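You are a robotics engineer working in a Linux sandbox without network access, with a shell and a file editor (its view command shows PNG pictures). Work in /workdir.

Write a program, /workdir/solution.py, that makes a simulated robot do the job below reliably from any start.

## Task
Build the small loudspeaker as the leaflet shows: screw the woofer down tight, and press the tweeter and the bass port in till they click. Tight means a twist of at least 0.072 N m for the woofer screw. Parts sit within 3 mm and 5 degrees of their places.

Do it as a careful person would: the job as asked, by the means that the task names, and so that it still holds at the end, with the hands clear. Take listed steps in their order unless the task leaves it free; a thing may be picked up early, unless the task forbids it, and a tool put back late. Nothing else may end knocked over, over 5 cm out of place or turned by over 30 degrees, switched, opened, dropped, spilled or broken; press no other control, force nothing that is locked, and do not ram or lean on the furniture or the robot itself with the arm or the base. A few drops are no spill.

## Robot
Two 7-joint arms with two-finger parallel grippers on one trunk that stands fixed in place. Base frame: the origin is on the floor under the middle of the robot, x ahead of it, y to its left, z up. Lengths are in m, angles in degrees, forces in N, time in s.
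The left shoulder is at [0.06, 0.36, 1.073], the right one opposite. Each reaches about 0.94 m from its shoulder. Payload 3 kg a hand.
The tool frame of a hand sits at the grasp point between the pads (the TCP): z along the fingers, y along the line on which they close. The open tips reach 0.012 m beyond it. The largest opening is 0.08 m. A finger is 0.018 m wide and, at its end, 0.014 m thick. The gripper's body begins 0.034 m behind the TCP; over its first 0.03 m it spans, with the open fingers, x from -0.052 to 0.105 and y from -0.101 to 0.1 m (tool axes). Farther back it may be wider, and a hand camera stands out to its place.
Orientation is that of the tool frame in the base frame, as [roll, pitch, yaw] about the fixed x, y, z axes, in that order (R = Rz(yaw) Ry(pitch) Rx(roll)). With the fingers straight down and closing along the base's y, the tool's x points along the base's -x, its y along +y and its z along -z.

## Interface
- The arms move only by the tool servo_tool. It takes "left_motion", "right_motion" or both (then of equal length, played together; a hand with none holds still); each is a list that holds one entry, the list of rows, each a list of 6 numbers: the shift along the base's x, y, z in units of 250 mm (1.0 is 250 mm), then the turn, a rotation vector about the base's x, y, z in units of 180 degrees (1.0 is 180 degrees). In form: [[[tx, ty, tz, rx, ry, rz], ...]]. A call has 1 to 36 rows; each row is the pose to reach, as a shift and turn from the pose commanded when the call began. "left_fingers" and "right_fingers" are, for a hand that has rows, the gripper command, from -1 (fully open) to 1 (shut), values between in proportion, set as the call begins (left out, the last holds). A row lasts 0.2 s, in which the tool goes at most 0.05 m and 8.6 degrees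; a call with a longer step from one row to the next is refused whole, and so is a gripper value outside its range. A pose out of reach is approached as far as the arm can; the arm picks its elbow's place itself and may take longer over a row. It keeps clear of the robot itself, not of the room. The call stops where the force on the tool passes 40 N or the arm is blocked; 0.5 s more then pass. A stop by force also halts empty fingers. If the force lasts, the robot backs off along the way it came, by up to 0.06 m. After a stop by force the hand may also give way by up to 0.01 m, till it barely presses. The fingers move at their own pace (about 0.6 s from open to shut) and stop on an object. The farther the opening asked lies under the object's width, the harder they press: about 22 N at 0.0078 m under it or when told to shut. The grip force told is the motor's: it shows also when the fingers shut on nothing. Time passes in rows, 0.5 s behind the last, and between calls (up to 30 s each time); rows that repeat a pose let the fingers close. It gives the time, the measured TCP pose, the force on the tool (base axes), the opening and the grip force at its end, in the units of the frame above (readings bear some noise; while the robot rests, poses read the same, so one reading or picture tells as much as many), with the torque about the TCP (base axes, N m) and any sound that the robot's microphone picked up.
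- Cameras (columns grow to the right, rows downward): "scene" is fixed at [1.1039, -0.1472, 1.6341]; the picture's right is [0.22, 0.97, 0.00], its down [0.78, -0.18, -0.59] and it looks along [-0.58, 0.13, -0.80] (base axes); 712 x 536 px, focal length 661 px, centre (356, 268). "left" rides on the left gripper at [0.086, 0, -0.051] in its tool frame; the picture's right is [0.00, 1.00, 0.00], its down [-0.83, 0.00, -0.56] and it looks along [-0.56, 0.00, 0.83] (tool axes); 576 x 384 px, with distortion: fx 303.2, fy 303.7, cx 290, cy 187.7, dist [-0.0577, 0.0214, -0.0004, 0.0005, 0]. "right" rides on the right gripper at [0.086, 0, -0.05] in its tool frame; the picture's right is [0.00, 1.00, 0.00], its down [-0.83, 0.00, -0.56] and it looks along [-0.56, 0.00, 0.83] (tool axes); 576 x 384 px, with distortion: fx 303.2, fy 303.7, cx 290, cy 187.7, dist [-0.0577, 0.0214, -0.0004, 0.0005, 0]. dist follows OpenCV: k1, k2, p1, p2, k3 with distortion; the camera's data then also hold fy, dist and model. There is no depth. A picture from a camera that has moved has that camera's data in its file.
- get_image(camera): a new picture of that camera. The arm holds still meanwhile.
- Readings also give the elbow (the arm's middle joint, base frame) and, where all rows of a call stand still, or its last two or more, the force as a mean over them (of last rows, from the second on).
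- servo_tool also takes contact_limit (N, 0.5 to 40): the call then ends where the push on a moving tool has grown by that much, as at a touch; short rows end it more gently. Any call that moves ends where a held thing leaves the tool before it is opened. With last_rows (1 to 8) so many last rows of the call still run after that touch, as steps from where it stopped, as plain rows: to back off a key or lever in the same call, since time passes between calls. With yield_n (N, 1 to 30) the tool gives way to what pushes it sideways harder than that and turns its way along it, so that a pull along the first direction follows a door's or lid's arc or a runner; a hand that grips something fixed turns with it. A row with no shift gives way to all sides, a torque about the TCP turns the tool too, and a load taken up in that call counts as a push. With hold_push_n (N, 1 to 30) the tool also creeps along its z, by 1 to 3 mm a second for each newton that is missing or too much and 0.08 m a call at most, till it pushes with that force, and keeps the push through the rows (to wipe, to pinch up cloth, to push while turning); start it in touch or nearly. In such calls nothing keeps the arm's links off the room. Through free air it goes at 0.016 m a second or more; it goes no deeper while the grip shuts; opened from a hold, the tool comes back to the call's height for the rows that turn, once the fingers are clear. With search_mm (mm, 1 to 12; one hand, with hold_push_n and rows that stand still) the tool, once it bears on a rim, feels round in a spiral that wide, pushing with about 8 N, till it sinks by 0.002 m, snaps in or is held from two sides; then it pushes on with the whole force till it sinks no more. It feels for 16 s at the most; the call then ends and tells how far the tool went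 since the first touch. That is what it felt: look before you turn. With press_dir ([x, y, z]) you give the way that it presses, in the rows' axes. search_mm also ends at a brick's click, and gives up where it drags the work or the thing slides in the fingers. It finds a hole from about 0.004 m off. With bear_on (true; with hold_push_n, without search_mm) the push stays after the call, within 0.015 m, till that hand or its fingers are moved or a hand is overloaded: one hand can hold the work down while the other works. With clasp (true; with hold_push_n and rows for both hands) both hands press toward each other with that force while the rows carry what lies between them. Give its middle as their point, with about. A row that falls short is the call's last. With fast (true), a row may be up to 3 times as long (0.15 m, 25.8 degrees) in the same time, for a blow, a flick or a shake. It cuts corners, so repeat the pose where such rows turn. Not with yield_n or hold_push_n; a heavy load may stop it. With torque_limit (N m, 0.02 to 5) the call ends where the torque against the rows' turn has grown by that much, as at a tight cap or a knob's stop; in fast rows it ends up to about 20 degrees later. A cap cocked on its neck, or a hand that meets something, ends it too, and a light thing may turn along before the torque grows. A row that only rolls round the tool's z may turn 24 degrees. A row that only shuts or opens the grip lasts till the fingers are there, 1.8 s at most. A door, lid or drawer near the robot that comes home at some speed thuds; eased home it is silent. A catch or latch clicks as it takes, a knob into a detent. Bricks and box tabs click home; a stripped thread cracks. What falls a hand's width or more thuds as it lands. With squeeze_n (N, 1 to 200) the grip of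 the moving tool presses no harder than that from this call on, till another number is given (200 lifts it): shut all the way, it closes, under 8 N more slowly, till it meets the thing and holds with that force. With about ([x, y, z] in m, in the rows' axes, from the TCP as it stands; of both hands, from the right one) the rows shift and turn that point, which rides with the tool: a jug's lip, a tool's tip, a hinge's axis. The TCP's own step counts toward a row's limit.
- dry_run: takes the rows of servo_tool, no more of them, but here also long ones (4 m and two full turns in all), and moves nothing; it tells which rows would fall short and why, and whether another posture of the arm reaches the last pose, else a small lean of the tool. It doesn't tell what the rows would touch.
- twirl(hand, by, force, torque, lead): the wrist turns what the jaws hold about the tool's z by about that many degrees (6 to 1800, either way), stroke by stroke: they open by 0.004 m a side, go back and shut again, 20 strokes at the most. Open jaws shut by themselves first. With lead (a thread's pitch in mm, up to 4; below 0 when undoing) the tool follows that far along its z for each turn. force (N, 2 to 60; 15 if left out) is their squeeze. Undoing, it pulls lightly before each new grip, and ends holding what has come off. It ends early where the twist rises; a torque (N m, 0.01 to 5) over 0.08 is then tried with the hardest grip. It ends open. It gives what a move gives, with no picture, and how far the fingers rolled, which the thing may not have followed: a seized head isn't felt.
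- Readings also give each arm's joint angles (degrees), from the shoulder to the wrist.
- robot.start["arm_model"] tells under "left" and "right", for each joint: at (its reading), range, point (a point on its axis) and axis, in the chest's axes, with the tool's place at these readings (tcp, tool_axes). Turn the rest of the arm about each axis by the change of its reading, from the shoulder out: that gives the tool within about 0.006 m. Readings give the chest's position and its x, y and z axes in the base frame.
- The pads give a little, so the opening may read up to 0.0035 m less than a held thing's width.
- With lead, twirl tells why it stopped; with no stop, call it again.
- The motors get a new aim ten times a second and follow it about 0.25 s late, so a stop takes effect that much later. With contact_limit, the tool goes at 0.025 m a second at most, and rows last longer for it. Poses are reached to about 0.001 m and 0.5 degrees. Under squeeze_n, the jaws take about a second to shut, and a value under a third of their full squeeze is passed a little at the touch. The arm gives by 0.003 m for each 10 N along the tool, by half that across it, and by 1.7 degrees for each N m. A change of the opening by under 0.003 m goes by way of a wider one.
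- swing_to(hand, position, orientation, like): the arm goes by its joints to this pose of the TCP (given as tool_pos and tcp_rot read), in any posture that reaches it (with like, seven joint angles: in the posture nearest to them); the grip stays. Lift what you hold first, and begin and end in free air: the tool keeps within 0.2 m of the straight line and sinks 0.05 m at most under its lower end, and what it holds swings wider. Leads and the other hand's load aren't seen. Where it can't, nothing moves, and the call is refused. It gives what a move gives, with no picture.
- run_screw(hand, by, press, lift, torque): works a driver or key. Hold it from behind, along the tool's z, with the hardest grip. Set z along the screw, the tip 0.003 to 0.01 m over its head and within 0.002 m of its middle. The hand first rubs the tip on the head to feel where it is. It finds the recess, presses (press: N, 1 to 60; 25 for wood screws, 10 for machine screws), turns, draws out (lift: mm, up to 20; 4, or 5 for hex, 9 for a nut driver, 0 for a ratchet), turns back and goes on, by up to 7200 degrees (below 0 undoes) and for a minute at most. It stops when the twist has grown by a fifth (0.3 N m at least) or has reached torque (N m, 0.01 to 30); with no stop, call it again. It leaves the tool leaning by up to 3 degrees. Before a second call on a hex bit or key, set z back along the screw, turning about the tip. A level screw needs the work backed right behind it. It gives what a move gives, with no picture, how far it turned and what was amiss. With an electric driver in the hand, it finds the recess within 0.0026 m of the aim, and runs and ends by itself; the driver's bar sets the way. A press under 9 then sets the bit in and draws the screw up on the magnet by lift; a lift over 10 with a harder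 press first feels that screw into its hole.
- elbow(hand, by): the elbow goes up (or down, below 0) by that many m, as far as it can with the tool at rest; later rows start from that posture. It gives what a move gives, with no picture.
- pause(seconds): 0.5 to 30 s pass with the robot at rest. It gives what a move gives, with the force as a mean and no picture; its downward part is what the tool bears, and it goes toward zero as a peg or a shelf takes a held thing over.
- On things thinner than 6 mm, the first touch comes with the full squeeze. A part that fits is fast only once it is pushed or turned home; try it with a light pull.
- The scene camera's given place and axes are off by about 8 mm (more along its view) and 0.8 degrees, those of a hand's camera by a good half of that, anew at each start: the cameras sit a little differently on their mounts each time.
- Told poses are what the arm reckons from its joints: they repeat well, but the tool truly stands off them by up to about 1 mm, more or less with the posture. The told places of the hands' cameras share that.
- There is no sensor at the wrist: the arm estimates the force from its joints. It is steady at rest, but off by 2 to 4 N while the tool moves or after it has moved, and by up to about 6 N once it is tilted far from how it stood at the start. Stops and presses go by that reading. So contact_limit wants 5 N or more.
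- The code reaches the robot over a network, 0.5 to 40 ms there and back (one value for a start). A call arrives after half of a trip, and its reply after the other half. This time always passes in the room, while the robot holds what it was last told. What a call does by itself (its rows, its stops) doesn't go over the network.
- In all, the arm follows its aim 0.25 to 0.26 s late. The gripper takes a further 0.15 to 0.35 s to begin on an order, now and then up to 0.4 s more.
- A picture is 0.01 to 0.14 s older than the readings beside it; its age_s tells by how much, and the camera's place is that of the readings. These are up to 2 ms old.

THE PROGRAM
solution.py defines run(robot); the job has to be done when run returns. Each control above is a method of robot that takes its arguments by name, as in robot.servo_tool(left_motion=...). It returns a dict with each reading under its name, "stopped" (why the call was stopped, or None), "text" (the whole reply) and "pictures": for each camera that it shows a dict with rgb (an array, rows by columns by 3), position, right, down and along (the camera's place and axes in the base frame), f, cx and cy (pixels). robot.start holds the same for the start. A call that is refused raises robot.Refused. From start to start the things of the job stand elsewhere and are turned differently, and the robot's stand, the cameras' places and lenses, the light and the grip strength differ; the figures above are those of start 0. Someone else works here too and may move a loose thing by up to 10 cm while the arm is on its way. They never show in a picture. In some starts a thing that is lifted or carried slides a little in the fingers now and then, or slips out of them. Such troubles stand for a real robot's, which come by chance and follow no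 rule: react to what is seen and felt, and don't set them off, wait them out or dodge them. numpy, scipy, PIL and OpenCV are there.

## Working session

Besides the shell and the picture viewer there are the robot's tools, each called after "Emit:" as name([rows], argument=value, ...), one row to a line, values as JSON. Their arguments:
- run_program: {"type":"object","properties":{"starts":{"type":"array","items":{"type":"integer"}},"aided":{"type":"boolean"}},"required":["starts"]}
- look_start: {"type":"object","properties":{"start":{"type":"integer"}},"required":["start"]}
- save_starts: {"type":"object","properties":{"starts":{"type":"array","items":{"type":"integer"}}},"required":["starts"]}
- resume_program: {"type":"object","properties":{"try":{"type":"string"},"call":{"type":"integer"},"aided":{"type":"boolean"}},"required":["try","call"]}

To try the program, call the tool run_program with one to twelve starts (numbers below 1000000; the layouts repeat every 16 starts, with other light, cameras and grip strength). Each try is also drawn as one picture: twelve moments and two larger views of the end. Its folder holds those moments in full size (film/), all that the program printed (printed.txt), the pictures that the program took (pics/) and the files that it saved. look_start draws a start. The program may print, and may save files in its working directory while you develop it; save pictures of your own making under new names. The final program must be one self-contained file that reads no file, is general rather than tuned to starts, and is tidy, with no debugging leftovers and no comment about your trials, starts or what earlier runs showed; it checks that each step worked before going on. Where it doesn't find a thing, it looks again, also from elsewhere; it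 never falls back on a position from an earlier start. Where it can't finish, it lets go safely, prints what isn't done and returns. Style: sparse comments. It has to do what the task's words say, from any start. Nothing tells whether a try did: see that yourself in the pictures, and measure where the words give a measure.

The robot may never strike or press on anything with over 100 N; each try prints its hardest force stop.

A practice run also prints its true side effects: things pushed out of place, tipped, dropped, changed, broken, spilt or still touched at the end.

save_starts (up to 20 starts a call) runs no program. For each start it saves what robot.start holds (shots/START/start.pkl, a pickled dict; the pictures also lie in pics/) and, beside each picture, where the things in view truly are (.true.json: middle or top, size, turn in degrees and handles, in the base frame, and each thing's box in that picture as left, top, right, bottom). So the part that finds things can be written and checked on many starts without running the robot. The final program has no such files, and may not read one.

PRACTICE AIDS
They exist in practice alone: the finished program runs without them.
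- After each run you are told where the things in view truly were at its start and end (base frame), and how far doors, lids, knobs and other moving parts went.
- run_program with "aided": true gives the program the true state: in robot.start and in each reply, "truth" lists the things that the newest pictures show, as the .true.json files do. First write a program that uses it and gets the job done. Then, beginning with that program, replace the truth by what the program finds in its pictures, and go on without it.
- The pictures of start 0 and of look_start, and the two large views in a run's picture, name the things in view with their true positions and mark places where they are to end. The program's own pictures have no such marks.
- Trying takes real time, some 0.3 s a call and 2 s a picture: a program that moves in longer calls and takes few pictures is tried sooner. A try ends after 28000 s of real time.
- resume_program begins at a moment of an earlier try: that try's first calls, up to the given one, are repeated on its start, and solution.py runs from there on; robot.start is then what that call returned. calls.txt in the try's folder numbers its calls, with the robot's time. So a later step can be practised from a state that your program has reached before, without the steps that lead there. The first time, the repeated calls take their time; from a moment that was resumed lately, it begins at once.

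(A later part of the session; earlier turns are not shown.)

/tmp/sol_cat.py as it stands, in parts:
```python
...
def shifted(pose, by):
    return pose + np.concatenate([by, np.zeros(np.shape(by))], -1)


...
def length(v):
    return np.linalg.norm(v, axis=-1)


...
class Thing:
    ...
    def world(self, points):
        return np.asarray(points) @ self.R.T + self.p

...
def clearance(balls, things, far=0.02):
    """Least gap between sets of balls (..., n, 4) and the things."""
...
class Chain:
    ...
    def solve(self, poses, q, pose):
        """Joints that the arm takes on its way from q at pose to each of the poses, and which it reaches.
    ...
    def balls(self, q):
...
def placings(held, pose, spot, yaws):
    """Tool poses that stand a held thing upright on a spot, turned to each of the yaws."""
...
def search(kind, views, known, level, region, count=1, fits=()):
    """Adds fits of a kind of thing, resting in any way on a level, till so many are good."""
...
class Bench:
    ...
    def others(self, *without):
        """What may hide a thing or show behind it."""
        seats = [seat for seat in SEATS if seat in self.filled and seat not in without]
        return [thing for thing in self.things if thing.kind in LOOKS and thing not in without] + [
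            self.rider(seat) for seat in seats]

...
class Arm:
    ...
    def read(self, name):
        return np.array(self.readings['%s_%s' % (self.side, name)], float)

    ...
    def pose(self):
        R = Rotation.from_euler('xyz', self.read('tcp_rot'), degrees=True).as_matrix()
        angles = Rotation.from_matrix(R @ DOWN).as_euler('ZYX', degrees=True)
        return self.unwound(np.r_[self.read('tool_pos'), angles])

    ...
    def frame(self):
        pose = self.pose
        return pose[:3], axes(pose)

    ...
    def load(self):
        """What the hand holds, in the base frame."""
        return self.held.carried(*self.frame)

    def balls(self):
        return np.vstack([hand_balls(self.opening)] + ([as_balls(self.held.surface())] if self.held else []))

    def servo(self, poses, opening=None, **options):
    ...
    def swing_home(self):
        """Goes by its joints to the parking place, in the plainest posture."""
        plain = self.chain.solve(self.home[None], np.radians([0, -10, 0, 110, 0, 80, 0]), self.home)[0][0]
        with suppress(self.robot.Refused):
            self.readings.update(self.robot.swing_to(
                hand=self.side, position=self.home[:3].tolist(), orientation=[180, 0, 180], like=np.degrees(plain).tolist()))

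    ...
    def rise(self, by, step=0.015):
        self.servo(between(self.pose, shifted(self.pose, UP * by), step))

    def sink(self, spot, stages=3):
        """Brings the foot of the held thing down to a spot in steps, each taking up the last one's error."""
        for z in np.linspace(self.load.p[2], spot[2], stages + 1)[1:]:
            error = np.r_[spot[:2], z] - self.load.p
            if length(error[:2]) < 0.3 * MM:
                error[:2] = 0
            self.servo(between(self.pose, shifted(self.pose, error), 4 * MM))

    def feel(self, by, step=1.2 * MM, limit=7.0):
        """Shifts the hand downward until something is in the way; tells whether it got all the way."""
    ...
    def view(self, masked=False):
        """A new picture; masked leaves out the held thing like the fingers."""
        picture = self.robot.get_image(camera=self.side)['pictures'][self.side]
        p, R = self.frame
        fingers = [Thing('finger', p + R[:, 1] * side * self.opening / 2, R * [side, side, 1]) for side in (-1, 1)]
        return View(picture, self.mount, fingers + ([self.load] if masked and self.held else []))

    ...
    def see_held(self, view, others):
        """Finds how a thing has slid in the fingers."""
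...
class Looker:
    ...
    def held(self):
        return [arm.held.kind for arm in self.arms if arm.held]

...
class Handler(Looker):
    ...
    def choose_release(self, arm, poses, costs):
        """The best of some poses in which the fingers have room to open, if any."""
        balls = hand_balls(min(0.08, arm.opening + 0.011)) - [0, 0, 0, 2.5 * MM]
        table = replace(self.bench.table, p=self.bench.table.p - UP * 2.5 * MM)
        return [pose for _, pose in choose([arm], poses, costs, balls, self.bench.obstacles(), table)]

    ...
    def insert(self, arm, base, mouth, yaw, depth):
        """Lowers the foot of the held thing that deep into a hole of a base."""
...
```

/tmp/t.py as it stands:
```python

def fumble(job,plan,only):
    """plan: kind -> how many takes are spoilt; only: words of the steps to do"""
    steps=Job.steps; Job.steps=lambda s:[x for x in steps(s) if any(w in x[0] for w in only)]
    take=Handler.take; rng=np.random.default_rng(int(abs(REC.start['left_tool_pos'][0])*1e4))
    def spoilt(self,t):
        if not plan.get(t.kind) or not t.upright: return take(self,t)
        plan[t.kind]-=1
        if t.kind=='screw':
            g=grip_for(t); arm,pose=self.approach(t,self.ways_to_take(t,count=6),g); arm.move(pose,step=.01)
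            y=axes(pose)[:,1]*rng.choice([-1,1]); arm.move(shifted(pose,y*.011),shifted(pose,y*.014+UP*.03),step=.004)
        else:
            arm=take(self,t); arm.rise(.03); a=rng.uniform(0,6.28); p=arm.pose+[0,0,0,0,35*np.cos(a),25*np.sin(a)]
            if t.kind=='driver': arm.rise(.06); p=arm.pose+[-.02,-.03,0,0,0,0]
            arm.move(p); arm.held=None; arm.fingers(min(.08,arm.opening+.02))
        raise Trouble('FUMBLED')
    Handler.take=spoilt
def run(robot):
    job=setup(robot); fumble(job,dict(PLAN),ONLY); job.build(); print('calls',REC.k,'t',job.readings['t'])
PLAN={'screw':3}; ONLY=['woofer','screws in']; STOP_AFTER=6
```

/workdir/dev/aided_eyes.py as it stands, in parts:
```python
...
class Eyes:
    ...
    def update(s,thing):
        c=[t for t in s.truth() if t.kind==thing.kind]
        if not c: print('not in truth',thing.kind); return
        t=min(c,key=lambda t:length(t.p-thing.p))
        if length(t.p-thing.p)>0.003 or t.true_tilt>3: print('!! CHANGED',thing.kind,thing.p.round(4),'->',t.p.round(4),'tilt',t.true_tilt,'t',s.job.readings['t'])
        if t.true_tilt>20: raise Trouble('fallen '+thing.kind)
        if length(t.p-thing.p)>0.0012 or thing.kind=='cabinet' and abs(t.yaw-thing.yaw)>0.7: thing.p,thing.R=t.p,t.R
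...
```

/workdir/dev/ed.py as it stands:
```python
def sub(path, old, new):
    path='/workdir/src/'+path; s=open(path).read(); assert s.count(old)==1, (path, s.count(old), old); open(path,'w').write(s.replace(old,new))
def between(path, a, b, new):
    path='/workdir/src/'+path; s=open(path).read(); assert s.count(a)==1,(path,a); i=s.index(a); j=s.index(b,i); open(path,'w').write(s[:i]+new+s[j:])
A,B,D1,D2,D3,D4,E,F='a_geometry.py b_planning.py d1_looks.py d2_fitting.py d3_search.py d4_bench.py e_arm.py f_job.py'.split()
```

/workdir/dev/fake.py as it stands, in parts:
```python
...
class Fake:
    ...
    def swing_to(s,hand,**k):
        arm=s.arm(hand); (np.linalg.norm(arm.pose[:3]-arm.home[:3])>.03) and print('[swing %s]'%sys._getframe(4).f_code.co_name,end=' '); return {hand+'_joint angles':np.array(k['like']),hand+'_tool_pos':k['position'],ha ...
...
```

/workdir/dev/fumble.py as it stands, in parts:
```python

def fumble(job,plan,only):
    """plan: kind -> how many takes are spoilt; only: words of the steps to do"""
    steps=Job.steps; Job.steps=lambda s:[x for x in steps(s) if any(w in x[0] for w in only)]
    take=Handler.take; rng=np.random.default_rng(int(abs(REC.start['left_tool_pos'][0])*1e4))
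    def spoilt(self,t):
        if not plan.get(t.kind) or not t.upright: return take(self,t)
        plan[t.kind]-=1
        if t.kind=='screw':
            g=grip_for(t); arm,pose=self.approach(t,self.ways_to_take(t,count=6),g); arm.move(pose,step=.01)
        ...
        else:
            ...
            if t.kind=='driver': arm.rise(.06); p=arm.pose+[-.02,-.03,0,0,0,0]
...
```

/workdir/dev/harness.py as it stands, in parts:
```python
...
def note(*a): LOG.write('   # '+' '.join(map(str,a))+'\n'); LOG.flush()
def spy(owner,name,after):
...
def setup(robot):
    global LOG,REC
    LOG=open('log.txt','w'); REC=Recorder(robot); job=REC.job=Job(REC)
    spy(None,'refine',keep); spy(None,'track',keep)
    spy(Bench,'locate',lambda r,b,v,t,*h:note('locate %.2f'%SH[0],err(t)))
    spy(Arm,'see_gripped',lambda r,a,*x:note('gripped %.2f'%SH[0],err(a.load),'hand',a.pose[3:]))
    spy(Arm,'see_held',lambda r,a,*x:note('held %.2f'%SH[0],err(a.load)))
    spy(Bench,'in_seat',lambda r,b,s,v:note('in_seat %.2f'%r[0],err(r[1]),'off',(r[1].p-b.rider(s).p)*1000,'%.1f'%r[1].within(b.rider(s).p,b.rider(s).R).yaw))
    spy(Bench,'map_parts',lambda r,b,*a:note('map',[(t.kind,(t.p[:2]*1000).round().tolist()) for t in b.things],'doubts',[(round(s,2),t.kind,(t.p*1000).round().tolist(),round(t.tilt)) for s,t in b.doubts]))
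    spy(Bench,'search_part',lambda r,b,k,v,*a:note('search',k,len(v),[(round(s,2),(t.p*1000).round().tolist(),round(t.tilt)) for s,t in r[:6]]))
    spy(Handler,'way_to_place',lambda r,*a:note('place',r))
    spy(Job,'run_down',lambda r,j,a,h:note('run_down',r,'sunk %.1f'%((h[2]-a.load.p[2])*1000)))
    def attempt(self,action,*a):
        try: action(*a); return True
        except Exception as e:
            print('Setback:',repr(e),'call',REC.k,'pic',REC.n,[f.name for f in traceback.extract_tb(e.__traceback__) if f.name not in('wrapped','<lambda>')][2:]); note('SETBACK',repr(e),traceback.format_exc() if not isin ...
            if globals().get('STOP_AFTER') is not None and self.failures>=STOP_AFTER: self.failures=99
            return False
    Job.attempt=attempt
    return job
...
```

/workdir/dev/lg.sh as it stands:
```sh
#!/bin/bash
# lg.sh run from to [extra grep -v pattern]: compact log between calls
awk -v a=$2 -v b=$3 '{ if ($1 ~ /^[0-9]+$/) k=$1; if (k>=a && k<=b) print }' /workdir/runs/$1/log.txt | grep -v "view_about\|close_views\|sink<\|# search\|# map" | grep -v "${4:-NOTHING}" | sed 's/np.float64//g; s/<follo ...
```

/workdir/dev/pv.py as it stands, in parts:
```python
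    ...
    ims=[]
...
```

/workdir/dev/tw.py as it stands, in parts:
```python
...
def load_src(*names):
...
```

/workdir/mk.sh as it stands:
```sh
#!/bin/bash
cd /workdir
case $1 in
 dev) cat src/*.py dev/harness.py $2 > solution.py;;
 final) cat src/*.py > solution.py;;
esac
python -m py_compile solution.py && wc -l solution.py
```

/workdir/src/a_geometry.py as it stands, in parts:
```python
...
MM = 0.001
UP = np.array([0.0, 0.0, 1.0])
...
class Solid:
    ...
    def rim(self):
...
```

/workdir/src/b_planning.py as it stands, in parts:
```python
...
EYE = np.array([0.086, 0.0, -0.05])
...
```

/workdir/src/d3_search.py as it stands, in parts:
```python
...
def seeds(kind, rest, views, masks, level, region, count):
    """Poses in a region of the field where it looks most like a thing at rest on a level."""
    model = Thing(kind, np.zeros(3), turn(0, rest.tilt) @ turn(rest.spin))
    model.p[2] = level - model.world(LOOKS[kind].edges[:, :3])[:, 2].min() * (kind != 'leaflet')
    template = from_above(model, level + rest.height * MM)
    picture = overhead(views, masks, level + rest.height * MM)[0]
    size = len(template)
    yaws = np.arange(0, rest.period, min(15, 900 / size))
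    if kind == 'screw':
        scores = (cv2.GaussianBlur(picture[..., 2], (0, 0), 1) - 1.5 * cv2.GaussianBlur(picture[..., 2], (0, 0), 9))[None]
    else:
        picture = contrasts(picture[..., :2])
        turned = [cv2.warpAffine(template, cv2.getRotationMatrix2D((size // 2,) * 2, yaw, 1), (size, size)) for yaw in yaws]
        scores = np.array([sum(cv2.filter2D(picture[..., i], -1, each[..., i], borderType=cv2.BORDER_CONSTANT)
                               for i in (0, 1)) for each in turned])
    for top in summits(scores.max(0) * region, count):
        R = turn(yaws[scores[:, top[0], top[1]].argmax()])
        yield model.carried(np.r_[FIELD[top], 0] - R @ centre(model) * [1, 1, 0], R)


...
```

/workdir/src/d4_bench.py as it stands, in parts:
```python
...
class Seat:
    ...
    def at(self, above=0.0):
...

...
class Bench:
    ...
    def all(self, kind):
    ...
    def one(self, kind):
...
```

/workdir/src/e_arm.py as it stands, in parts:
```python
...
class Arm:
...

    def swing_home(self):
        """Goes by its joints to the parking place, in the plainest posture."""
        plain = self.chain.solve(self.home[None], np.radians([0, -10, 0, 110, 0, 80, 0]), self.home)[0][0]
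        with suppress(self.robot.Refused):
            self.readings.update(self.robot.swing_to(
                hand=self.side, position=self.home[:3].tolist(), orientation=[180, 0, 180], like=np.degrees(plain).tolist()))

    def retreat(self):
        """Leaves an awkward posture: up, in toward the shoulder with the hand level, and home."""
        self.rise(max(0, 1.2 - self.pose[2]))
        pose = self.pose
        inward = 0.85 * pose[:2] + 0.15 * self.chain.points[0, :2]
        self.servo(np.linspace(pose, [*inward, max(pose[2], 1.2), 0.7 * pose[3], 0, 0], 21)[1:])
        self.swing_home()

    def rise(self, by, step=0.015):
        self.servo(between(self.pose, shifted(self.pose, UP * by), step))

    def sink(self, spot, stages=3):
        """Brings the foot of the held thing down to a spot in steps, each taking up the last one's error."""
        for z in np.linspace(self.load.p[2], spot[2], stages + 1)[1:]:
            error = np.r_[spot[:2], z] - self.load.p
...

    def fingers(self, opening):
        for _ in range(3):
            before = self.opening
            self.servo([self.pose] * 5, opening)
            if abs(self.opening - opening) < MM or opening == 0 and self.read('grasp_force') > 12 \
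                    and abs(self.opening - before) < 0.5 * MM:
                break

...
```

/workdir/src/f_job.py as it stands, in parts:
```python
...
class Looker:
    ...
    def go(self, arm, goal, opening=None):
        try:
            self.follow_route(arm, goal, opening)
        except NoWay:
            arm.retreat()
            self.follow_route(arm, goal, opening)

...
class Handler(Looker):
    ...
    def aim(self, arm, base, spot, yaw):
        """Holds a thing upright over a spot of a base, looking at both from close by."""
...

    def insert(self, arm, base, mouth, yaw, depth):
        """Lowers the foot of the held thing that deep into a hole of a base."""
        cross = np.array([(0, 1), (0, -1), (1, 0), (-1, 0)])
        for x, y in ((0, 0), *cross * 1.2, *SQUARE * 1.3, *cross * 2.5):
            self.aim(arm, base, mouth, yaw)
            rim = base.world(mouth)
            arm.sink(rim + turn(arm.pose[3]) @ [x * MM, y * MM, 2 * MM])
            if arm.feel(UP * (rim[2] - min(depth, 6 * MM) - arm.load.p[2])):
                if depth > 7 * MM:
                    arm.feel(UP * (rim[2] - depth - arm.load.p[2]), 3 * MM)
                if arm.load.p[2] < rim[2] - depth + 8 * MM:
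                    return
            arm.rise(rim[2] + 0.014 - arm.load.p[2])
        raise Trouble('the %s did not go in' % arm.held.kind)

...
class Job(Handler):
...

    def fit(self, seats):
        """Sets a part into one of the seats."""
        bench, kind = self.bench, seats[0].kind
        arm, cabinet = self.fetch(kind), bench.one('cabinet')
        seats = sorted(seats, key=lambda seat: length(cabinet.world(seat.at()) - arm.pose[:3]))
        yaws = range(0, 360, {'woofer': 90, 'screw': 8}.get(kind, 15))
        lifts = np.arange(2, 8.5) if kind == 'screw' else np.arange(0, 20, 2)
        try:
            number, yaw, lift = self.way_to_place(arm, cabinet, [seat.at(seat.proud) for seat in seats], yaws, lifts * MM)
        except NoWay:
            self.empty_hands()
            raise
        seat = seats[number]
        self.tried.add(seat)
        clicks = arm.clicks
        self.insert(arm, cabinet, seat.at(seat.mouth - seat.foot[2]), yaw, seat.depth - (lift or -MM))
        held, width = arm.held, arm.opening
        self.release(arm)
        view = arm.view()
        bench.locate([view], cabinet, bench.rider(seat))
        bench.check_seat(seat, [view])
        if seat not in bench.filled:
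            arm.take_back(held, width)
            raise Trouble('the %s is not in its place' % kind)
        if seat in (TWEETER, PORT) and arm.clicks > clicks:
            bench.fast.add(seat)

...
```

```bash
cd /workdir; cat > solution.py <<'EOF'
def run(robot):
    print([x[:260] for x in robot.start['text'].split('\n') if not x.startswith(('chest',))])
    raise RuntimeError("probe")
EOF
```

```text
(no output)
```

Emit:
resume_program(try="046_start14", call=49)

```text
start 14: the program crashed; ended at 119 s after 0 calls; force stops 0; side effects: none; picture: runs/050_start14/film.png
truly, at the start (base frame, m): loudspeaker cabinet middle [0.556, -0.029, 0.78], turned 4.0 degrees; woofer middle [0.43, -0.102, 0.753], turned -7.0 degrees; woofer screw middle [0.823, 0.057, 0.74], turned 76.0 degrees; woofer screw middle [0.478, 0.179, 0.74], turned 78.0 degrees; woofer screw middle [0.458, 0.038, 0.74], turned 48.0 degrees; woofer screw middle [0.653, -0.137, 0.74], turned 107.0 degrees; tweeter middle [0.425, 0.127, 0.742], turned 35.0 degrees; bass port middle [0.582, 0.125, 0.762], turned -133.0 degrees; loudspeaker leaflet middle [0.592, 0.331, 0.863], turned 6.0 degrees; electric cross screwdriver middle [0.72, 0.115, 0.889], turned -4.0 degrees; way bar (green end pushed in: it drives in; red: o middle [0.72, 0.111, 0.838], slid to 0.005 (shut -0.005, open 0.005); electric cross screwdriver shaft middle [0.72, 0.116, 0.785], turned to -0.0 degrees (shut 0.0, open 360.0); yellow screwdriver block middle [0.72, 0.116, 0.765], turned -4.0 degrees; cross screwdriver middle [0.753, -0.081, 0.745], turned 2.0 degrees; woofer screw block middle [0.715, -0.027, 0.742], turned 0.0 degrees; power valve middle [0.899, 0.068, 0.804], turned -75.0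 degrees
truly, at the end (base frame, m): loudspeaker cabinet middle [0.556, -0.029, 0.78], turned 4.0 degrees; woofer middle [0.43, -0.102, 0.753], turned -7.0 degrees; woofer screw middle [0.823, 0.057, 0.74], turned 76.0 degrees; woofer screw middle [0.478, 0.179, 0.74], turned 78.0 degrees; woofer screw middle [0.458, 0.038, 0.74], turned 48.0 degrees; woofer screw middle [0.653, -0.137, 0.74], turned 107.0 degrees; tweeter middle [0.425, 0.127, 0.742], turned 35.0 degrees; bass port middle [0.582, 0.125, 0.762], turned -133.0 degrees; loudspeaker leaflet middle [0.592, 0.331, 0.863], turned 6.0 degrees; electric cross screwdriver middle [0.72, 0.115, 0.889], turned -4.0 degrees
truly, parts that move: way bar (green end pushed in: it drives in; red: o slides from -5 (shut) to 5 (open) mm: 5 at the start, 5 to 5 on the way, 5 at the end; electric cross screwdriver shaft turns from 0 (shut) to 360 (open) degrees: -0 at the start, -0 to -0 on the way, -0 at the end
['t: 118.6', 'left_tool_pos: [0.4167, 0.2151, 1.1964]', 'left_tcp_rot: [179.7, 0.3, -124.2]', 'left_wrist_force: [-1.3, 1.2, -1.6]', 'left_ft_torque: [-0.33, -0.17, -0.16]', 'left_grip_width: 0.0799', 'left_grasp_force: 0.1', 'left_joint angles: [35.6, -32.0, -10.3, 130.8, -5.9, 81.1, 83.5]', 'left_elbow: [-0.0119, 0.4299, 1.384]', 'right_tool_pos: [0.4794, -0.3796, 1.2003]', 'right_tcp_rot: [179.7, 0.0, 179.9]', 'right_wrist_force: [1.0, -0.2, -1.4]', 'right_ft_torque: [0.33, -0.02, 0.09]', 'right_grip_width: 0.0799', 'right_grasp_force: 0.1', 'right_joint angles: [-0.7, -25.3, -1.7, 125.5, -0.5, 79.8, -2.1]', 'right_elbow: [-0.0012, -0.3619, 1.3941]', "left joints allow a turn about the tool's z of: [350.0, -40.0]", 'the left forearm leant on something, up to 48 N', 'hardest press of base, trunk or arm so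 far: 48 N', 'stops so far: 1', 'stopped in row 20 (left hand): the arm was blocked (forearm on something outside); the commanded pose is now the measured one']
Traceback (most recent call last):
  File "solution.py", line 3, in run
    raise RuntimeError("probe")
RuntimeError: probe
```

```bash
cd /workdir/dev; cat > el.py <<'EOF'
import sys,glob,re; sys.path.insert(0,'/workdir/dev')
from tw import *
S=load_src()
st=pickle.load(open('/workdir/shots/14/start.pkl','rb')); ch=S.Chain(st['arm_model']['left'],np.array(st['chest position']))
B=ch.balls(np.radians([[35.6,-32,-10.3,130.8,-5.9,81.1,83.5]]))[0]; print((B[:,1]+B[:,3]).round(3), B[-2:].round(3))
for f in sorted(glob.glob('/workdir/runs/0[3-9]*/log.txt')):
    L=[l for l in open(f) if re.match(r'\d+ t\S+ l ',l)]
    if not L: continue
    Q=np.array([eval(re.search(r' q(\[[^]]*\])',l).group(1)) for l in L]); B=ch.balls(np.radians(Q)); y=(B[...,1]+B[...,3]).max(1); i=y.argmax()
    w=re.findall(r"'wall', \[0.0, (\d+)",open(f).read())
    print(f.split('/')[3],y.max().round(3),w[:1],Q[i],L[i].split()[3][:40])
EOF
python el.py | tail -32; cd ..; grep -l "leant" runs/*/log.txt runs/*/printed.txt | head
```

```text
034_start10 0.505 [] [ 32 -21 -20 107  -7  93  13] move<go<park<travel<take<set_screw<set_s
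034_start5 0.49 [] [ -10   55   35   59   -7   76 -146] move<go<travel<take<set_screw<set_screws
034_start6 0.487 [] [ 23 -20 -13 107  -4  92  10] move<go<park<travel<calibrate
034_start7 0.482 [] [ 20 -20 -10 107  -4  92  10] move<go<park<travel<calibrate
034_start8 0.487 [] [ 23 -20 -13 106  -4  93  10] move<go<park<travel<calibrate
034_start9 0.482 [] [ 20 -20 -10 107  -4  92  10] move<go<park<travel<calibrate
035_start27 0.484 [] [ 21 -20 -12 107  -4  92  10] move<go<park<travel<calibrate
035_start28 0.485 [] [ 22 -20 -12 107  -4  92  10] move<go<park<travel<calibrate
035_start29 0.482 [] [ 21 -19 -11 106  -4  93  10] move<go<park<travel<calibrate
035_start30 0.484 [] [ 21 -20 -11 107  -4  92  10] move<go<park<travel<calibrate
035_start31 0.484 [] [ 21 -20 -11 107  -4  92  10] move<go<park<travel<calibrate
035_start37 0.55 [] [ -77   20   97  146  -37   16 -172] move<go<travel<take<set_screw<set_screws
036_start1 0.485 ['510'] [ 22 -20 -12 107  -4  92  10] move<park<travel<view_about<calibrate<lo
037_start5 0.485 ['553'] [ 22 -20 -12 107  -4  93  10] move<park<travel<view_about<calibrate<lo
038_start0 0.485 ['510'] [ 22 -20 -12 107  -4  93  10] move<park<travel<view_about<calibrate<lo
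038_start2 0.485 ['511'] [ 22 -20 -13 107  -4  93  10] move<park<travel<view_about<calibrate<lo
038_start5 0.485 ['552'] [ 22 -20 -12 107  -4  92  10] move<park<travel<view_about<calibrate<lo
038_start9 0.482 ['514'] [ 20 -20 -11 107  -4  92   9] move<park<travel<view_about<calibrate<lo
039_start2 0.485 ['511'] [ 22 -20 -13 107  -4  93  10] move<park<travel<view_about<calibrate<lo
039_start5 0.48 ['552'] [ 19 -20 -10 107  -3  92  10] move<park<travel<view_about<calibrate<lo
039_start9 0.48 ['514'] [ 20 -19 -11 106  -3  93   9] move<park<travel<view_about<calibrate<lo
040_start12 0.491 ['510'] [ 25 -20 -15 107  -5  92  11] move<follow_route<park<travel<view_about
040_start15 0.488 ['510'] [-19  25  39 134 -25  26 -41] move<follow_route<travel<close_views<loo
040_start3 0.492 ['510'] [ 26 -20 -16 107  -6  92  11] move<follow_route<park
040_start6 0.482 ['570'] [ 20 -20 -11 107  -3  92  10] move<follow_route<park<travel<view_about
042_start15 0.482 ['510'] [ 20 -20 -11 107  -3  93   9] move<follow_route<park<travel<view_about
043_start15 0.52 ['510'] [ 44 -20 -24 119  -3  78 102] rise<park
044_start5 0.485 ['552'] [ 26 -17  22 165 -76  43 -43] move<follow_route<travel<aim<insert<fit
045_start1 0.485 ['510'] [ 22 -20 -12 107  -4  92  10] move<follow_route<park<travel<view_about
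045_start13 0.492 ['598'] [ -17   31   25  138   22   33 -144] feel<grasp<take<spoilt<fetch<fit
045_start4 0.485 ['510'] [ 22 -20 -13 106  -4  93  10] move<follow_route<park<travel<view_about
047_start14 0.485 ['510'] [ 22 -20 -12 107  -4  93  10] move<follow_route<park<travel<view_about
runs/050_start14/printed.txt
```

```bash
cd /workdir/dev; python el.py | head -3; grep -n "wall" tw.py; python - <<'EOF'
import pickle,json,glob
for n in range(16):
    st=pickle.load(open(f'/workdir/shots/{n}/start.pkl','rb'))
    T={}
    for f in glob.glob(f'/workdir/shots/{n}/pics/*.true.json')+glob.glob(f'/workdir/shots/{n}/*.true.json'):
        d=json.load(open(f)); d=d if isinstance(d,list) else d.get('things',d)
        for t in d: T[t['name']]=t
    t=T.get('loudspeaker leaflet'); b=T.get('woofer screw block')
    print(n,t and (t['centre'],t['yaw']),b and (b['centre'],b['yaw']))
EOF
```

```text
[0.309 0.265 0.229 0.251 0.301 0.398 0.447 0.514 0.542] [[-0.012  0.429  1.384  0.085]
 [-0.076  0.457  1.341  0.085]]
030_start1 0.485 [] [ 22 -20 -12 107  -4  93  10] move<go<park<travel<calibrate
26:            W.append(S.Thing('wall',p+[0,0.15,0])); p=p-R[:,1]*0.0965; R=R@S.turn(0,0,60)
42:        if t.kind in('table','wall'): continue
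0 ([0.674, 0.306, 0.863], 15.0) ([0.715, -0.027, 0.742], 0.0)
1 ([0.633, 0.342, 0.863], 4.0) ([0.715, -0.027, 0.742], 0.0)
2 ([0.567, 0.363, 0.863], 4.0) ([0.715, -0.027, 0.742], 0.0)
3 ([0.576, 0.328, 0.863], 2.0) None
4 ([0.621, 0.322, 0.863], 14.0) ([0.715, -0.027, 0.742], 0.0)
5 ([0.577, 0.401, 0.863], 5.0) ([0.715, 0.073, 0.742], 0.0)
6 ([0.607, 0.432, 0.863], -1.0) ([0.715, 0.073, 0.742], 0.0)
7 ([0.632, 0.391, 0.863], -4.0) ([0.715, 0.023, 0.742], 0.0)
8 ([0.64, 0.356, 0.863], 14.0) ([0.715, -0.027, 0.742], 0.0)
9 ([0.578, 0.358, 0.863], 6.0) ([0.715, -0.027, 0.742], 0.0)
10 ([0.668, 0.433, 0.863], 3.0) None
11 ([0.596, 0.328, 0.863], -10.0) ([0.715, -0.027, 0.742], 0.0)
12 ([0.591, 0.319, 0.863], -7.0) ([0.715, -0.027, 0.742], 0.0)
13 ([0.57, 0.45, 0.863], -4.0) ([0.715, 0.073, 0.742], 0.0)
14 ([0.592, 0.331, 0.863], 6.0) ([0.715, -0.027, 0.742], 0.0)
15 ([0.612, 0.35, 0.863], -1.0) ([0.715, -0.027, 0.742], 0.0)
```

```bash
cd /workdir/dev; cat > e_tmp.py <<'EOF'
from ed import *
between(E,'    def swing_home(self):','    def rise(self','''    def swing_home(self):
        """Goes by its joints to the parking place, in the plainest posture; tells whether it could."""
        plain = self.chain.solve(self.home[None], np.radians([0, -10, 0, 110, 0, 80, 0]), self.home)[0][0]
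        try:
            reply = self.robot.swing_to(hand=self.side, position=self.home[:3].tolist(), orientation=[180, 0, 180],
                                        like=np.degrees(plain).tolist())
        except self.robot.Refused:
            return False
        self.readings.update(reply)
        return True

    def retreat(self, things):
        """Leaves an awkward posture: up as far as the elbow has room, then home, if need be with the hand levelled."""
        way = between(self.pose, shifted(self.pose, UP * max(0, 1.2 - self.pose[2])), 0.015)
        room = clearance(self.chain.balls(self.chain.solve(way, self.joints, self.pose)[0]), things) > 0
        self.servo(way[:max(1, np.argmin([*(room | (way[:, 2] < 1.05)), False]))])
        if not self.swing_home():
            self.servo(np.linspace(self.pose, self.pose * [1, 1, 1, 0.8, 0, 0], 21)[1:])
            self.swing_home()

''')
sub(F,'arm.retreat()',"arm.retreat(self.bench.all('wall'))")
EOF
python e_tmp.py; cd ..; W=150 dev/lg.sh 047_start14 40 72 | tail -22; grep "# map" runs/047_start14/log.txt | cut -c1-700 | sed 's/np.float64//g'
```

```text
64 r move<park<approach<grasp<take [0.48,-0.3792,1.1995] [-179.9,-0.1,180.0] w0.0799 q[19,-27,-18,125,-8,80,5] 
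65 r swing_home<park<approach<grasp<take [0.4802,-0.3795,1.1996] [-180.0,-0.2,180.0] w0.0799 q[-1,-25,-1,125,-1,80,-2] 
66 l move<approach<grasp<take [0.4299,-0.1018,0.8105] [179.7,-0.1,-177.1] w0.076 q[29,34,22,117,-22,34,69] 
67 pic 24 left grasp<take
   # locate raised Trouble('the woofer is not where it was seen') last share 0.05
   # SETBACK Trouble('the woofer is not where it was seen') 
   # map [('cabinet', [556.0, -28.0]), ('leaflet', [603.0, 236.0]), ('stand', [721.0, 117.0]), ('driver', [720.0, 116.0]), ('block', [715.0, -27.0]), ('rack', [937.0, -12.0]), ('hand driver', [651.0, -84.0]), ('wall', [0.0, 510.0]), ('woofer', [430.0, -101.0]), ('port', [582.0, 126.0]), ('tweeter', [425.0, 128.0]), ('screw', [653.0, -137.0])] doubts [((0.44), 'screw', [478.0, 181.0, 730.0], 0), ((0.43), 'screw', [824.0, 58.0, 730.0], 0), ((0.42), 'screw', [458.0, 40.0, 730.0], 0), ((0.18), 'screw', [461.0, -69.0, 730.0], 0)]
   # map [('cabinet', [556.0, -28.0]), ('leaflet', [603.0, 235.0]), ('stand', [720.0, 117.0]), ('driver', [720.0, 115.0]), ('block', [715.0, -27.0]), ('rack', [937.0, -12.0]), ('hand driver', [651.0, -84.0]), ('wall', [0.0, 510.0]), ('woofer', [440.0, -20.0]), ('port', [582.0, 126.0]), ('tweeter', [425.0, 128.0]), ('screw', [458.0, 38.0]), ('screw', [653.0, -137.0]), ('screw', [823.0, 57.0]), ('screw', [478.0, 181.0])] doubts []
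   # map [('cabinet', [556.0, -28.0]), ('leaflet', [603.0, 235.0]), ('stand', [721.0, 117.0]), ('driver', [721.0, 116.0]), ('block', [715.0, -27.0]), ('rack', [938.0, -12.0]), ('hand driver', [651.0, -84.0]), ('wall', [0.0, 510.0]), ('port', [582.0, 126.0]), ('tweeter', [425.0, 128.0]), ('screw', [498.0, 97.0]), ('screw', [458.0, 39.0]), ('screw', [824.0, 57.0]), ('screw', [653.0, -137.0])] doubts []
```

```bash
cd /workdir; W=150 dev/lg.sh 047_start14 104 171 "rise<ins\|move<aim\|travel<aim\|locate 0" | sed 's/ q\[[^]]*\]//'
```

```text
105 r feel [0.5553,-0.0288,0.8775] [179.8,-0.8,-164.2] w0.0565 
106 r feel [0.5553,-0.0288,0.8494] [179.9,-0.8,-164.3] w0.0565 
107 r fingers<release<fit [0.5553,-0.0288,0.8484] [179.9,-0.8,-164.3] w0.0677 
108 r rise<release<fit [0.555,-0.0283,0.8783] [179.9,-0.8,-164.3] w0.0677 
109 pic 37 right fit
   # in_seat 0.89 woofer err [-0.2 -0.  -0.3] yaw -0.5 tilt 0.4/0 off [-0.  -0.2 -0.3] 0.1
110 r move<park<approach<grasp<take [0.4799,-0.3806,1.1997] [180.0,0.5,-179.7] w0.0677 
111 l move<approach<grasp<take [0.4781,0.1797,0.7832] [179.9,-15.2,130.2] w0.0191 
112 pic 38 left grasp<take
113 l feel<grasp<take [0.4786,0.1786,0.7596] [180.0,-15.1,130.1] w0.0191 
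114 l feel<grasp<take [0.4792,0.1789,0.7538] [180.0,-15.1,130.1] w0.0191 
115 l fingers<grasp<take [0.4792,0.1789,0.7537] [180.0,-15.1,130.1] w0.0079 
116 l fingers<grasp<take [0.4792,0.1789,0.7537] [180.0,-15.1,130.1] w0.0079 
   # place (0,(-160.00000000000003),(0.002))
   # SETBACK Trouble('the screw left the fingers') 
142 l move<park<approach<grasp<take [0.5324,0.2688,1.2567] [179.8,-5.5,156.1] w0.0101 
143 l move<park<approach<grasp<take [0.5003,0.3101,1.2898] [-179.7,-0.2,180.0] w0.0101 
144 r move<approach<grasp<take [0.6543,-0.1383,0.7865] [172.1,-10.1,-169.8] w0.0185 
145 pic 48 right grasp<take
146 r feel<grasp<take [0.6561,-0.1374,0.7616] [172.1,-10.1,-169.8] w0.0185 
147 r feel<grasp<take [0.656,-0.1376,0.7553] [172.1,-10.1,-169.8] w0.0185 
148 r fingers<grasp<take [0.656,-0.1376,0.7554] [172.1,-10.1,-169.8] w0.0079 
149 r fingers<grasp<take [0.656,-0.1376,0.7554] [172.1,-10.1,-169.8] w0.0079 
   # place (0,(104.00000000000003),(0.002))
152 pic 49 right aim
   # held 0.42 screw err [-1.   1.6 -1.7] yaw 73.2 tilt 0.5/1
157 r feel [0.5902,-0.055,0.8582] [172.1,-10.3,-61.2] w0.0079 ['touch']
158 r feel [0.5897,-0.0554,0.8582] [172.1,-10.3,-61.2] w0.0079 ['touch']
161 pic 50 right aim
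   # held 0.39 screw err [-0.6  1.6 -1.1] yaw 71.7 tilt 1.9/4
166 r feel [0.5879,-0.0548,0.8552] [174.2,-10.1,-61.5] w0.0079 
167 r feel [0.588,-0.0543,0.8551] [174.2,-10.0,-61.5] w0.0079 ['touch']
168 r fingers<release<fit [0.5881,-0.0555,0.8552] [174.2,-10.0,-61.5] w0.0189 
169 r rise<release<fit [0.5875,-0.0558,0.8849] [174.2,-10.0,-61.5] w0.0189 
170 pic 51 right fit
   # in_seat 0.26 screw err [ 0.8 -4.9 -4.7] yaw -25.1 tilt 12.0/46 off [ 1.1 -1.8  1.5] 0.6
171 r fingers<take_back<fit [0.5874,-0.0558,0.8848] [174.2,-10.0,-61.5] w0.0 
   # SETBACK Trouble('the screw is not in its place') 
```

```bash
cd /workdir; grep -A1 "^145 pic\|^152 pic" runs/047_start14/log.txt | cut -c1-150; grep -h "# held.*screw" runs/03[6-9]*/log.txt runs/04*/log.txt | awk '{print}' | sed 's/.*held //; s/screw err//; s/yaw [-0-9.]* //' | tr -d '[]' | awk '{e=sqrt($2*$2+$3*$3); n++; if(e>1.0){print; k++}} END{print k,n}'; cd dev; python pv.py 047_start14 3 49:220,40,360,160:3 50:220,40,360,160:3 51:220,60,360,180:3
```

```text
145 pic 48 right grasp<take<fetch<fit
   # locate 0.59 screw err [1.3 0.5 0. ] yaw 73.0 tilt 0.0/0
--
152 pic 49 right aim<insert<fit
   # locate 0.61 cabinet err [ 0.2  0.3 -0. ] yaw 0.3 tilt 0.0/0
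0.31  -1.2 -0.5  0.1 tilt 2.8/3
0.36  -1.7  0.4 -0.6 tilt 3.0/2
0.31   0.2 -1.3  0.9 tilt 0.9/7
0.48   0.9 -1.7  0.8 tilt 7.7/14
0.47   0.3 -1.3  1.  tilt 1.2/6
0.38   0.  -1.6 -0.3 tilt 2.2/2
0.41   1.4 -0.2 -0.3 tilt 10.7/2
0.49   0.6 -1.6 -0.6 tilt 0.1/9
0.40  -1.  -0.8  0.3 tilt 0.2/0
0.41   1.2 -0.3  0.6 tilt 3.7/4
0.38  -2.2  1.2  0.7 tilt 1.6/1
0.37  -2.7  0.9  0.1 tilt 2.3/2
0.37  -2.7  1.2  0.2 tilt 0.7/1
0.53   1.3  0.7 -0.1 tilt 8.7/2
0.56  1.9 1.4 0.1 tilt 10.5/2
0.38  -1.4  4.4  3.1 tilt 16.3/11
0.38  -1.1  4.3  2.  tilt 4.4/21
0.39  -2.1  3.8  1.  tilt 0.3/25
0.37  -1.   4.8  1.5 tilt 2.9/25
0.43  -1.5  3.9  1.9 tilt 0.2/23
0.41  -1.3  4.1  1.6 tilt 0.3/22
0.39  -1.4  4.2  1.9 tilt 0.5/23
0.39  -0.7  4.2  1.7 tilt 0.2/22
0.40  -0.9  3.9  1.4 tilt 0.2/22
0.37  -0.7  4.7  2.4 tilt 0.1/22
0.38  -0.5  4.1  2.3 tilt 0.3/22
0.38  -1.5  4.7  2.6 tilt 0.1/22
0.39  -0.8  4.2  2.3 tilt 0.1/22
0.38  -1.2  4.1  1.8 tilt 4.5/22
0.40  -1.6  4.   1.3 tilt 0.1/26
0.41  -2.3  4.7  1.6 tilt 0.3/26
0.39   1.5 -0.2  1.4 tilt 1.9/2
0.45   1.1 -0.7  0.  tilt 1.1/2
0.38   1.1 -0.8 -0.3 tilt 0.6/3
0.32   1.  -1.4 -0.  tilt 0.3/4
0.46  -1.   0.2 -0.4 tilt 3.8/3
0.24  -0.8 -1.7  0.5 tilt 0.7/3
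0.38  0.1 2.7 1.3 tilt 3.1/4
0.48  0.6 2.1 0.9 tilt 0.2/1
0.49  0.4 2.6 1.1 tilt 0.5/1
0.48  0.8 2.2 1.3 tilt 0.5/1
0.44  0.5 2.4 1.4 tilt 0.1/1
0.56  1.2 0.7 3.  tilt 0.3/2
0.61  1.  0.6 2.9 tilt 0.4/2
0.42  -1.   1.6 -1.7 tilt 0.5/1
0.39  -0.6  1.6 -1.1 tilt 1.9/4
46 67
```

View /tmp/o.png

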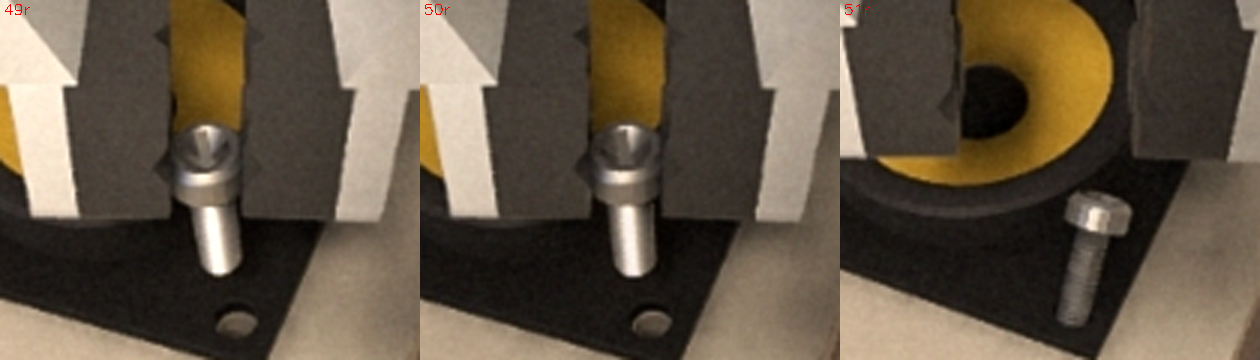

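```bash
cd /workdir/dev; cat > ins.py <<'EOF'
import sys,glob,re,numpy as np
for f in sorted(sum([glob.glob('/workdir/runs/%s*/log.txt'%a) for a in sys.argv[1:]],[])):
    out=[]; cur=[]; kind=None; z0=None; hand=''
    for l in open(f):
        m=re.match(r'\d+ t\S+ ([lr]) (\S+) (\[[^]]*\]) (\[[^]]*\])',l)
        if l.startswith('   # held') : kind=l.split()[3]
        if l.startswith('   # gauge'): cur.append('g'+l.split()[2])
        if m:
            z=eval(m.group(3))[2]; t=m.group(2)
            if t.startswith('sink<insert'): z0=z; new=True; r=eval(m.group(4))
            elif t.startswith('feel<insert'):
                s='%.1f%s'%((z0-z)*1000-2,'t' if 'touch' in l else '')
                if new: cur.append(s)
                else: cur[-1]=s
                new=False
        if l.startswith('   # in_seat') and cur:
            out.append('%s(p%d,r%d) %s ->%s'%(kind[:2],-r[1],(180-r[0]+180)%360-180,' '.join(cur),l.split()[2])); cur=[]
    if out: print(f.split('/')[3],' | '.join(out))
EOF
python ins.py 036 037 038 039 04
```

```text
036_start1 wo(p0,r0) 33.4 ->0.88 | sc(p6,r1) 8.3 ->0.45 | sc(p9,r-7) 3.8 3.1 2.6t 8.6 ->0.40 | sc(p-18,r2) 9.0 ->0.62 | sc(p2,r9) 0.4t -0.9t -0.3t -0.9t 3.3 -1.0t 3.0 -1.3t 5.0 ->0.30 | dr(p0,r0) 64.5 ->0.64 | tw(p5,r0) 10.1 ->0.67 | po(p4,r0) 49.1 ->0.82
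038_start0 wo(p0,r0) 33.6 ->0.91 | sc(p0,r2) 9.3 ->0.61 | sc(p35,r-2) 7.6 ->0.50 | sc(p45,r15) 8.3 ->0.63 | sc(p0,r0) 8.6 ->0.62 | dr(p1,r0) 64.2 ->0.63 | tw(p0,r0) 9.5 ->0.71 | po(p4,r1) 51.3 ->0.84
038_start2 wo(p0,r0) 33.6 ->0.89 | sc(p-14,r3) 9.1 ->0.55
038_start5 wo(p0,r0) 34.2 ->0.89 | sc(p25,r-2) 9.0 ->0.65 | sc(p-26,r-3) 0.5t -0.4t 6.8 ->0.61
038_start9 wo(p0,r0) 34.0 ->0.64 | sc(p34,r-3) 8.8 ->0.58 | sc(p45,r0) 2.6t 2.9t ->0.19
039_start5 wo(p0,r0) 34.2 ->0.87 | sc(p25,r-1) 8.8 ->0.65 | sc(p35,r-2) 2.5t 2.1 7.2 ->0.61 | sc(p-14,r22) 5.4 ->0.50 | sc(p-9,r3) 8.7 ->0.59 | dr(p0,r0) 64.1 ->0.64 | tw(p25,r0) 8.8 ->0.81
039_start9 wo(p0,r0) 33.4 ->0.89 | sc(p35,r0) 8.1 ->0.57 | sc(p40,r0) 3.8 3.5 8.7 ->0.63 | sc(p-10,r-2) 9.0 ->0.62
042_start15 po(p4,r0) 50.7 ->0.83
044_start5 po(p-30,r3) 0.1t 0.3t -0.2t 47.3 ->0.81
045_start1 wo(p0,r0) 32.8 ->0.88 | sc(p4,r14) 3.0t 6.0 ->0.12
045_start13 wo(p0,r0) 33.8 ->0.90 | sc(p30,r1) 7.0 ->0.50 | sc(p-50,r-2) 5.0 ->0.55 | sc(p-56,r-4) -1.5t 1.7t 1.9t 4.4 ->0.46 | sc(p51,r0) -1.9t -1.8t 0.7t 0.3t 5.8 ->0.66
045_start4 wo(p0,r0) 34.3 ->0.91 | sc(p30,r2) 7.3 ->0.51
047_start14 wo(p0,r0) 32.7 ->0.89 | sc(p10,r5) 1.9t 5.1t ->0.26
```

```bash
cd /workdir/dev; cat > e_tmp.py <<'EOF'
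from ed import *
sub(E,'''    def fingers(self, opening):''','''    def gauge(self, spot):
        """Touches a level spot with the held thing's foot, which tells how far along the line of sight that is."""
        self.sink(spot + UP * 4 * MM, 1)
        if not self.feel(-UP * 9 * MM):
            sight = self.held.p - EYE
            shift = sight * (spot[2] - self.load.p[2]) / (self.frame[1] @ sight)[2]
            self.held.p, self.pinch = self.held.p + shift, self.pinch + shift
        self.rise(0.016)

    def fingers(self, opening):''')
sub(F,'''                if arm.load.p[2] < rim[2] - depth + 8 * MM:
                    return
''','''                if arm.load.p[2] < rim[2] - depth + min(depth / 3, 8 * MM) and self.still_upright(arm):
                    return
''')
sub(F,'''    def insert(self, arm, base, mouth, yaw, depth):''','''    def still_upright(self, arm):
        """A screw that catches on its hole may tip in the fingers instead of stopping the hand."""
        if arm.held.kind == 'screw':
            arm.see_held(arm.view(), self.bench.others())
        return arm.load.upright

    def insert(self, arm, base, mouth, yaw, depth):''')
sub(F,'''        self.tried.add(seat)
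        clicks = arm.clicks
''','''        if kind == 'screw':
            self.gauge_beside(arm, seat, yaw)
        self.tried.add(seat)
        clicks = arm.clicks
''')
sub(F,'''    def fit(self, seats):''','''    def gauge_beside(self, arm, seat, yaw):
        cabinet = self.bench.one('cabinet')
        for outward in ((1.42, 1, 0), (1, 1.42, 0)):
            spot = seat.at() * outward + UP * 0.1
            if self.choose_release(arm, placings(arm.held, arm.pose, cabinet.world(spot), [cabinet.yaw + yaw]), np.zeros(1)):
                self.aim(arm, cabinet, spot, yaw)
                return arm.gauge(cabinet.world(spot))

    def fit(self, seats):''')
EOF
python e_tmp.py; cd ..; python - <<'EOF'
s=open('dev/harness.py').read()
s=s.replace("    spy(Handler,'way_to_place'","""    g0=Arm.gauge
    def gauge(a,spot):
        b=a.held.p.copy(); g0(a,spot); note('gauge %.1f'%((a.held.p-b)@(b-EYE)/length(b-EYE)*1000))
    Arm.gauge=gauge
    spy(Handler,'way_to_place'""")
open('dev/harness.py','w').write(s)
EOF
(cat dev/fumble.py; echo "PLAN={}; ONLY=['woofer','screws in']; STOP_AFTER=3") > /tmp/t.py; ./mk.sh dev /tmp/t.py
```

```text
2030 solution.py
```

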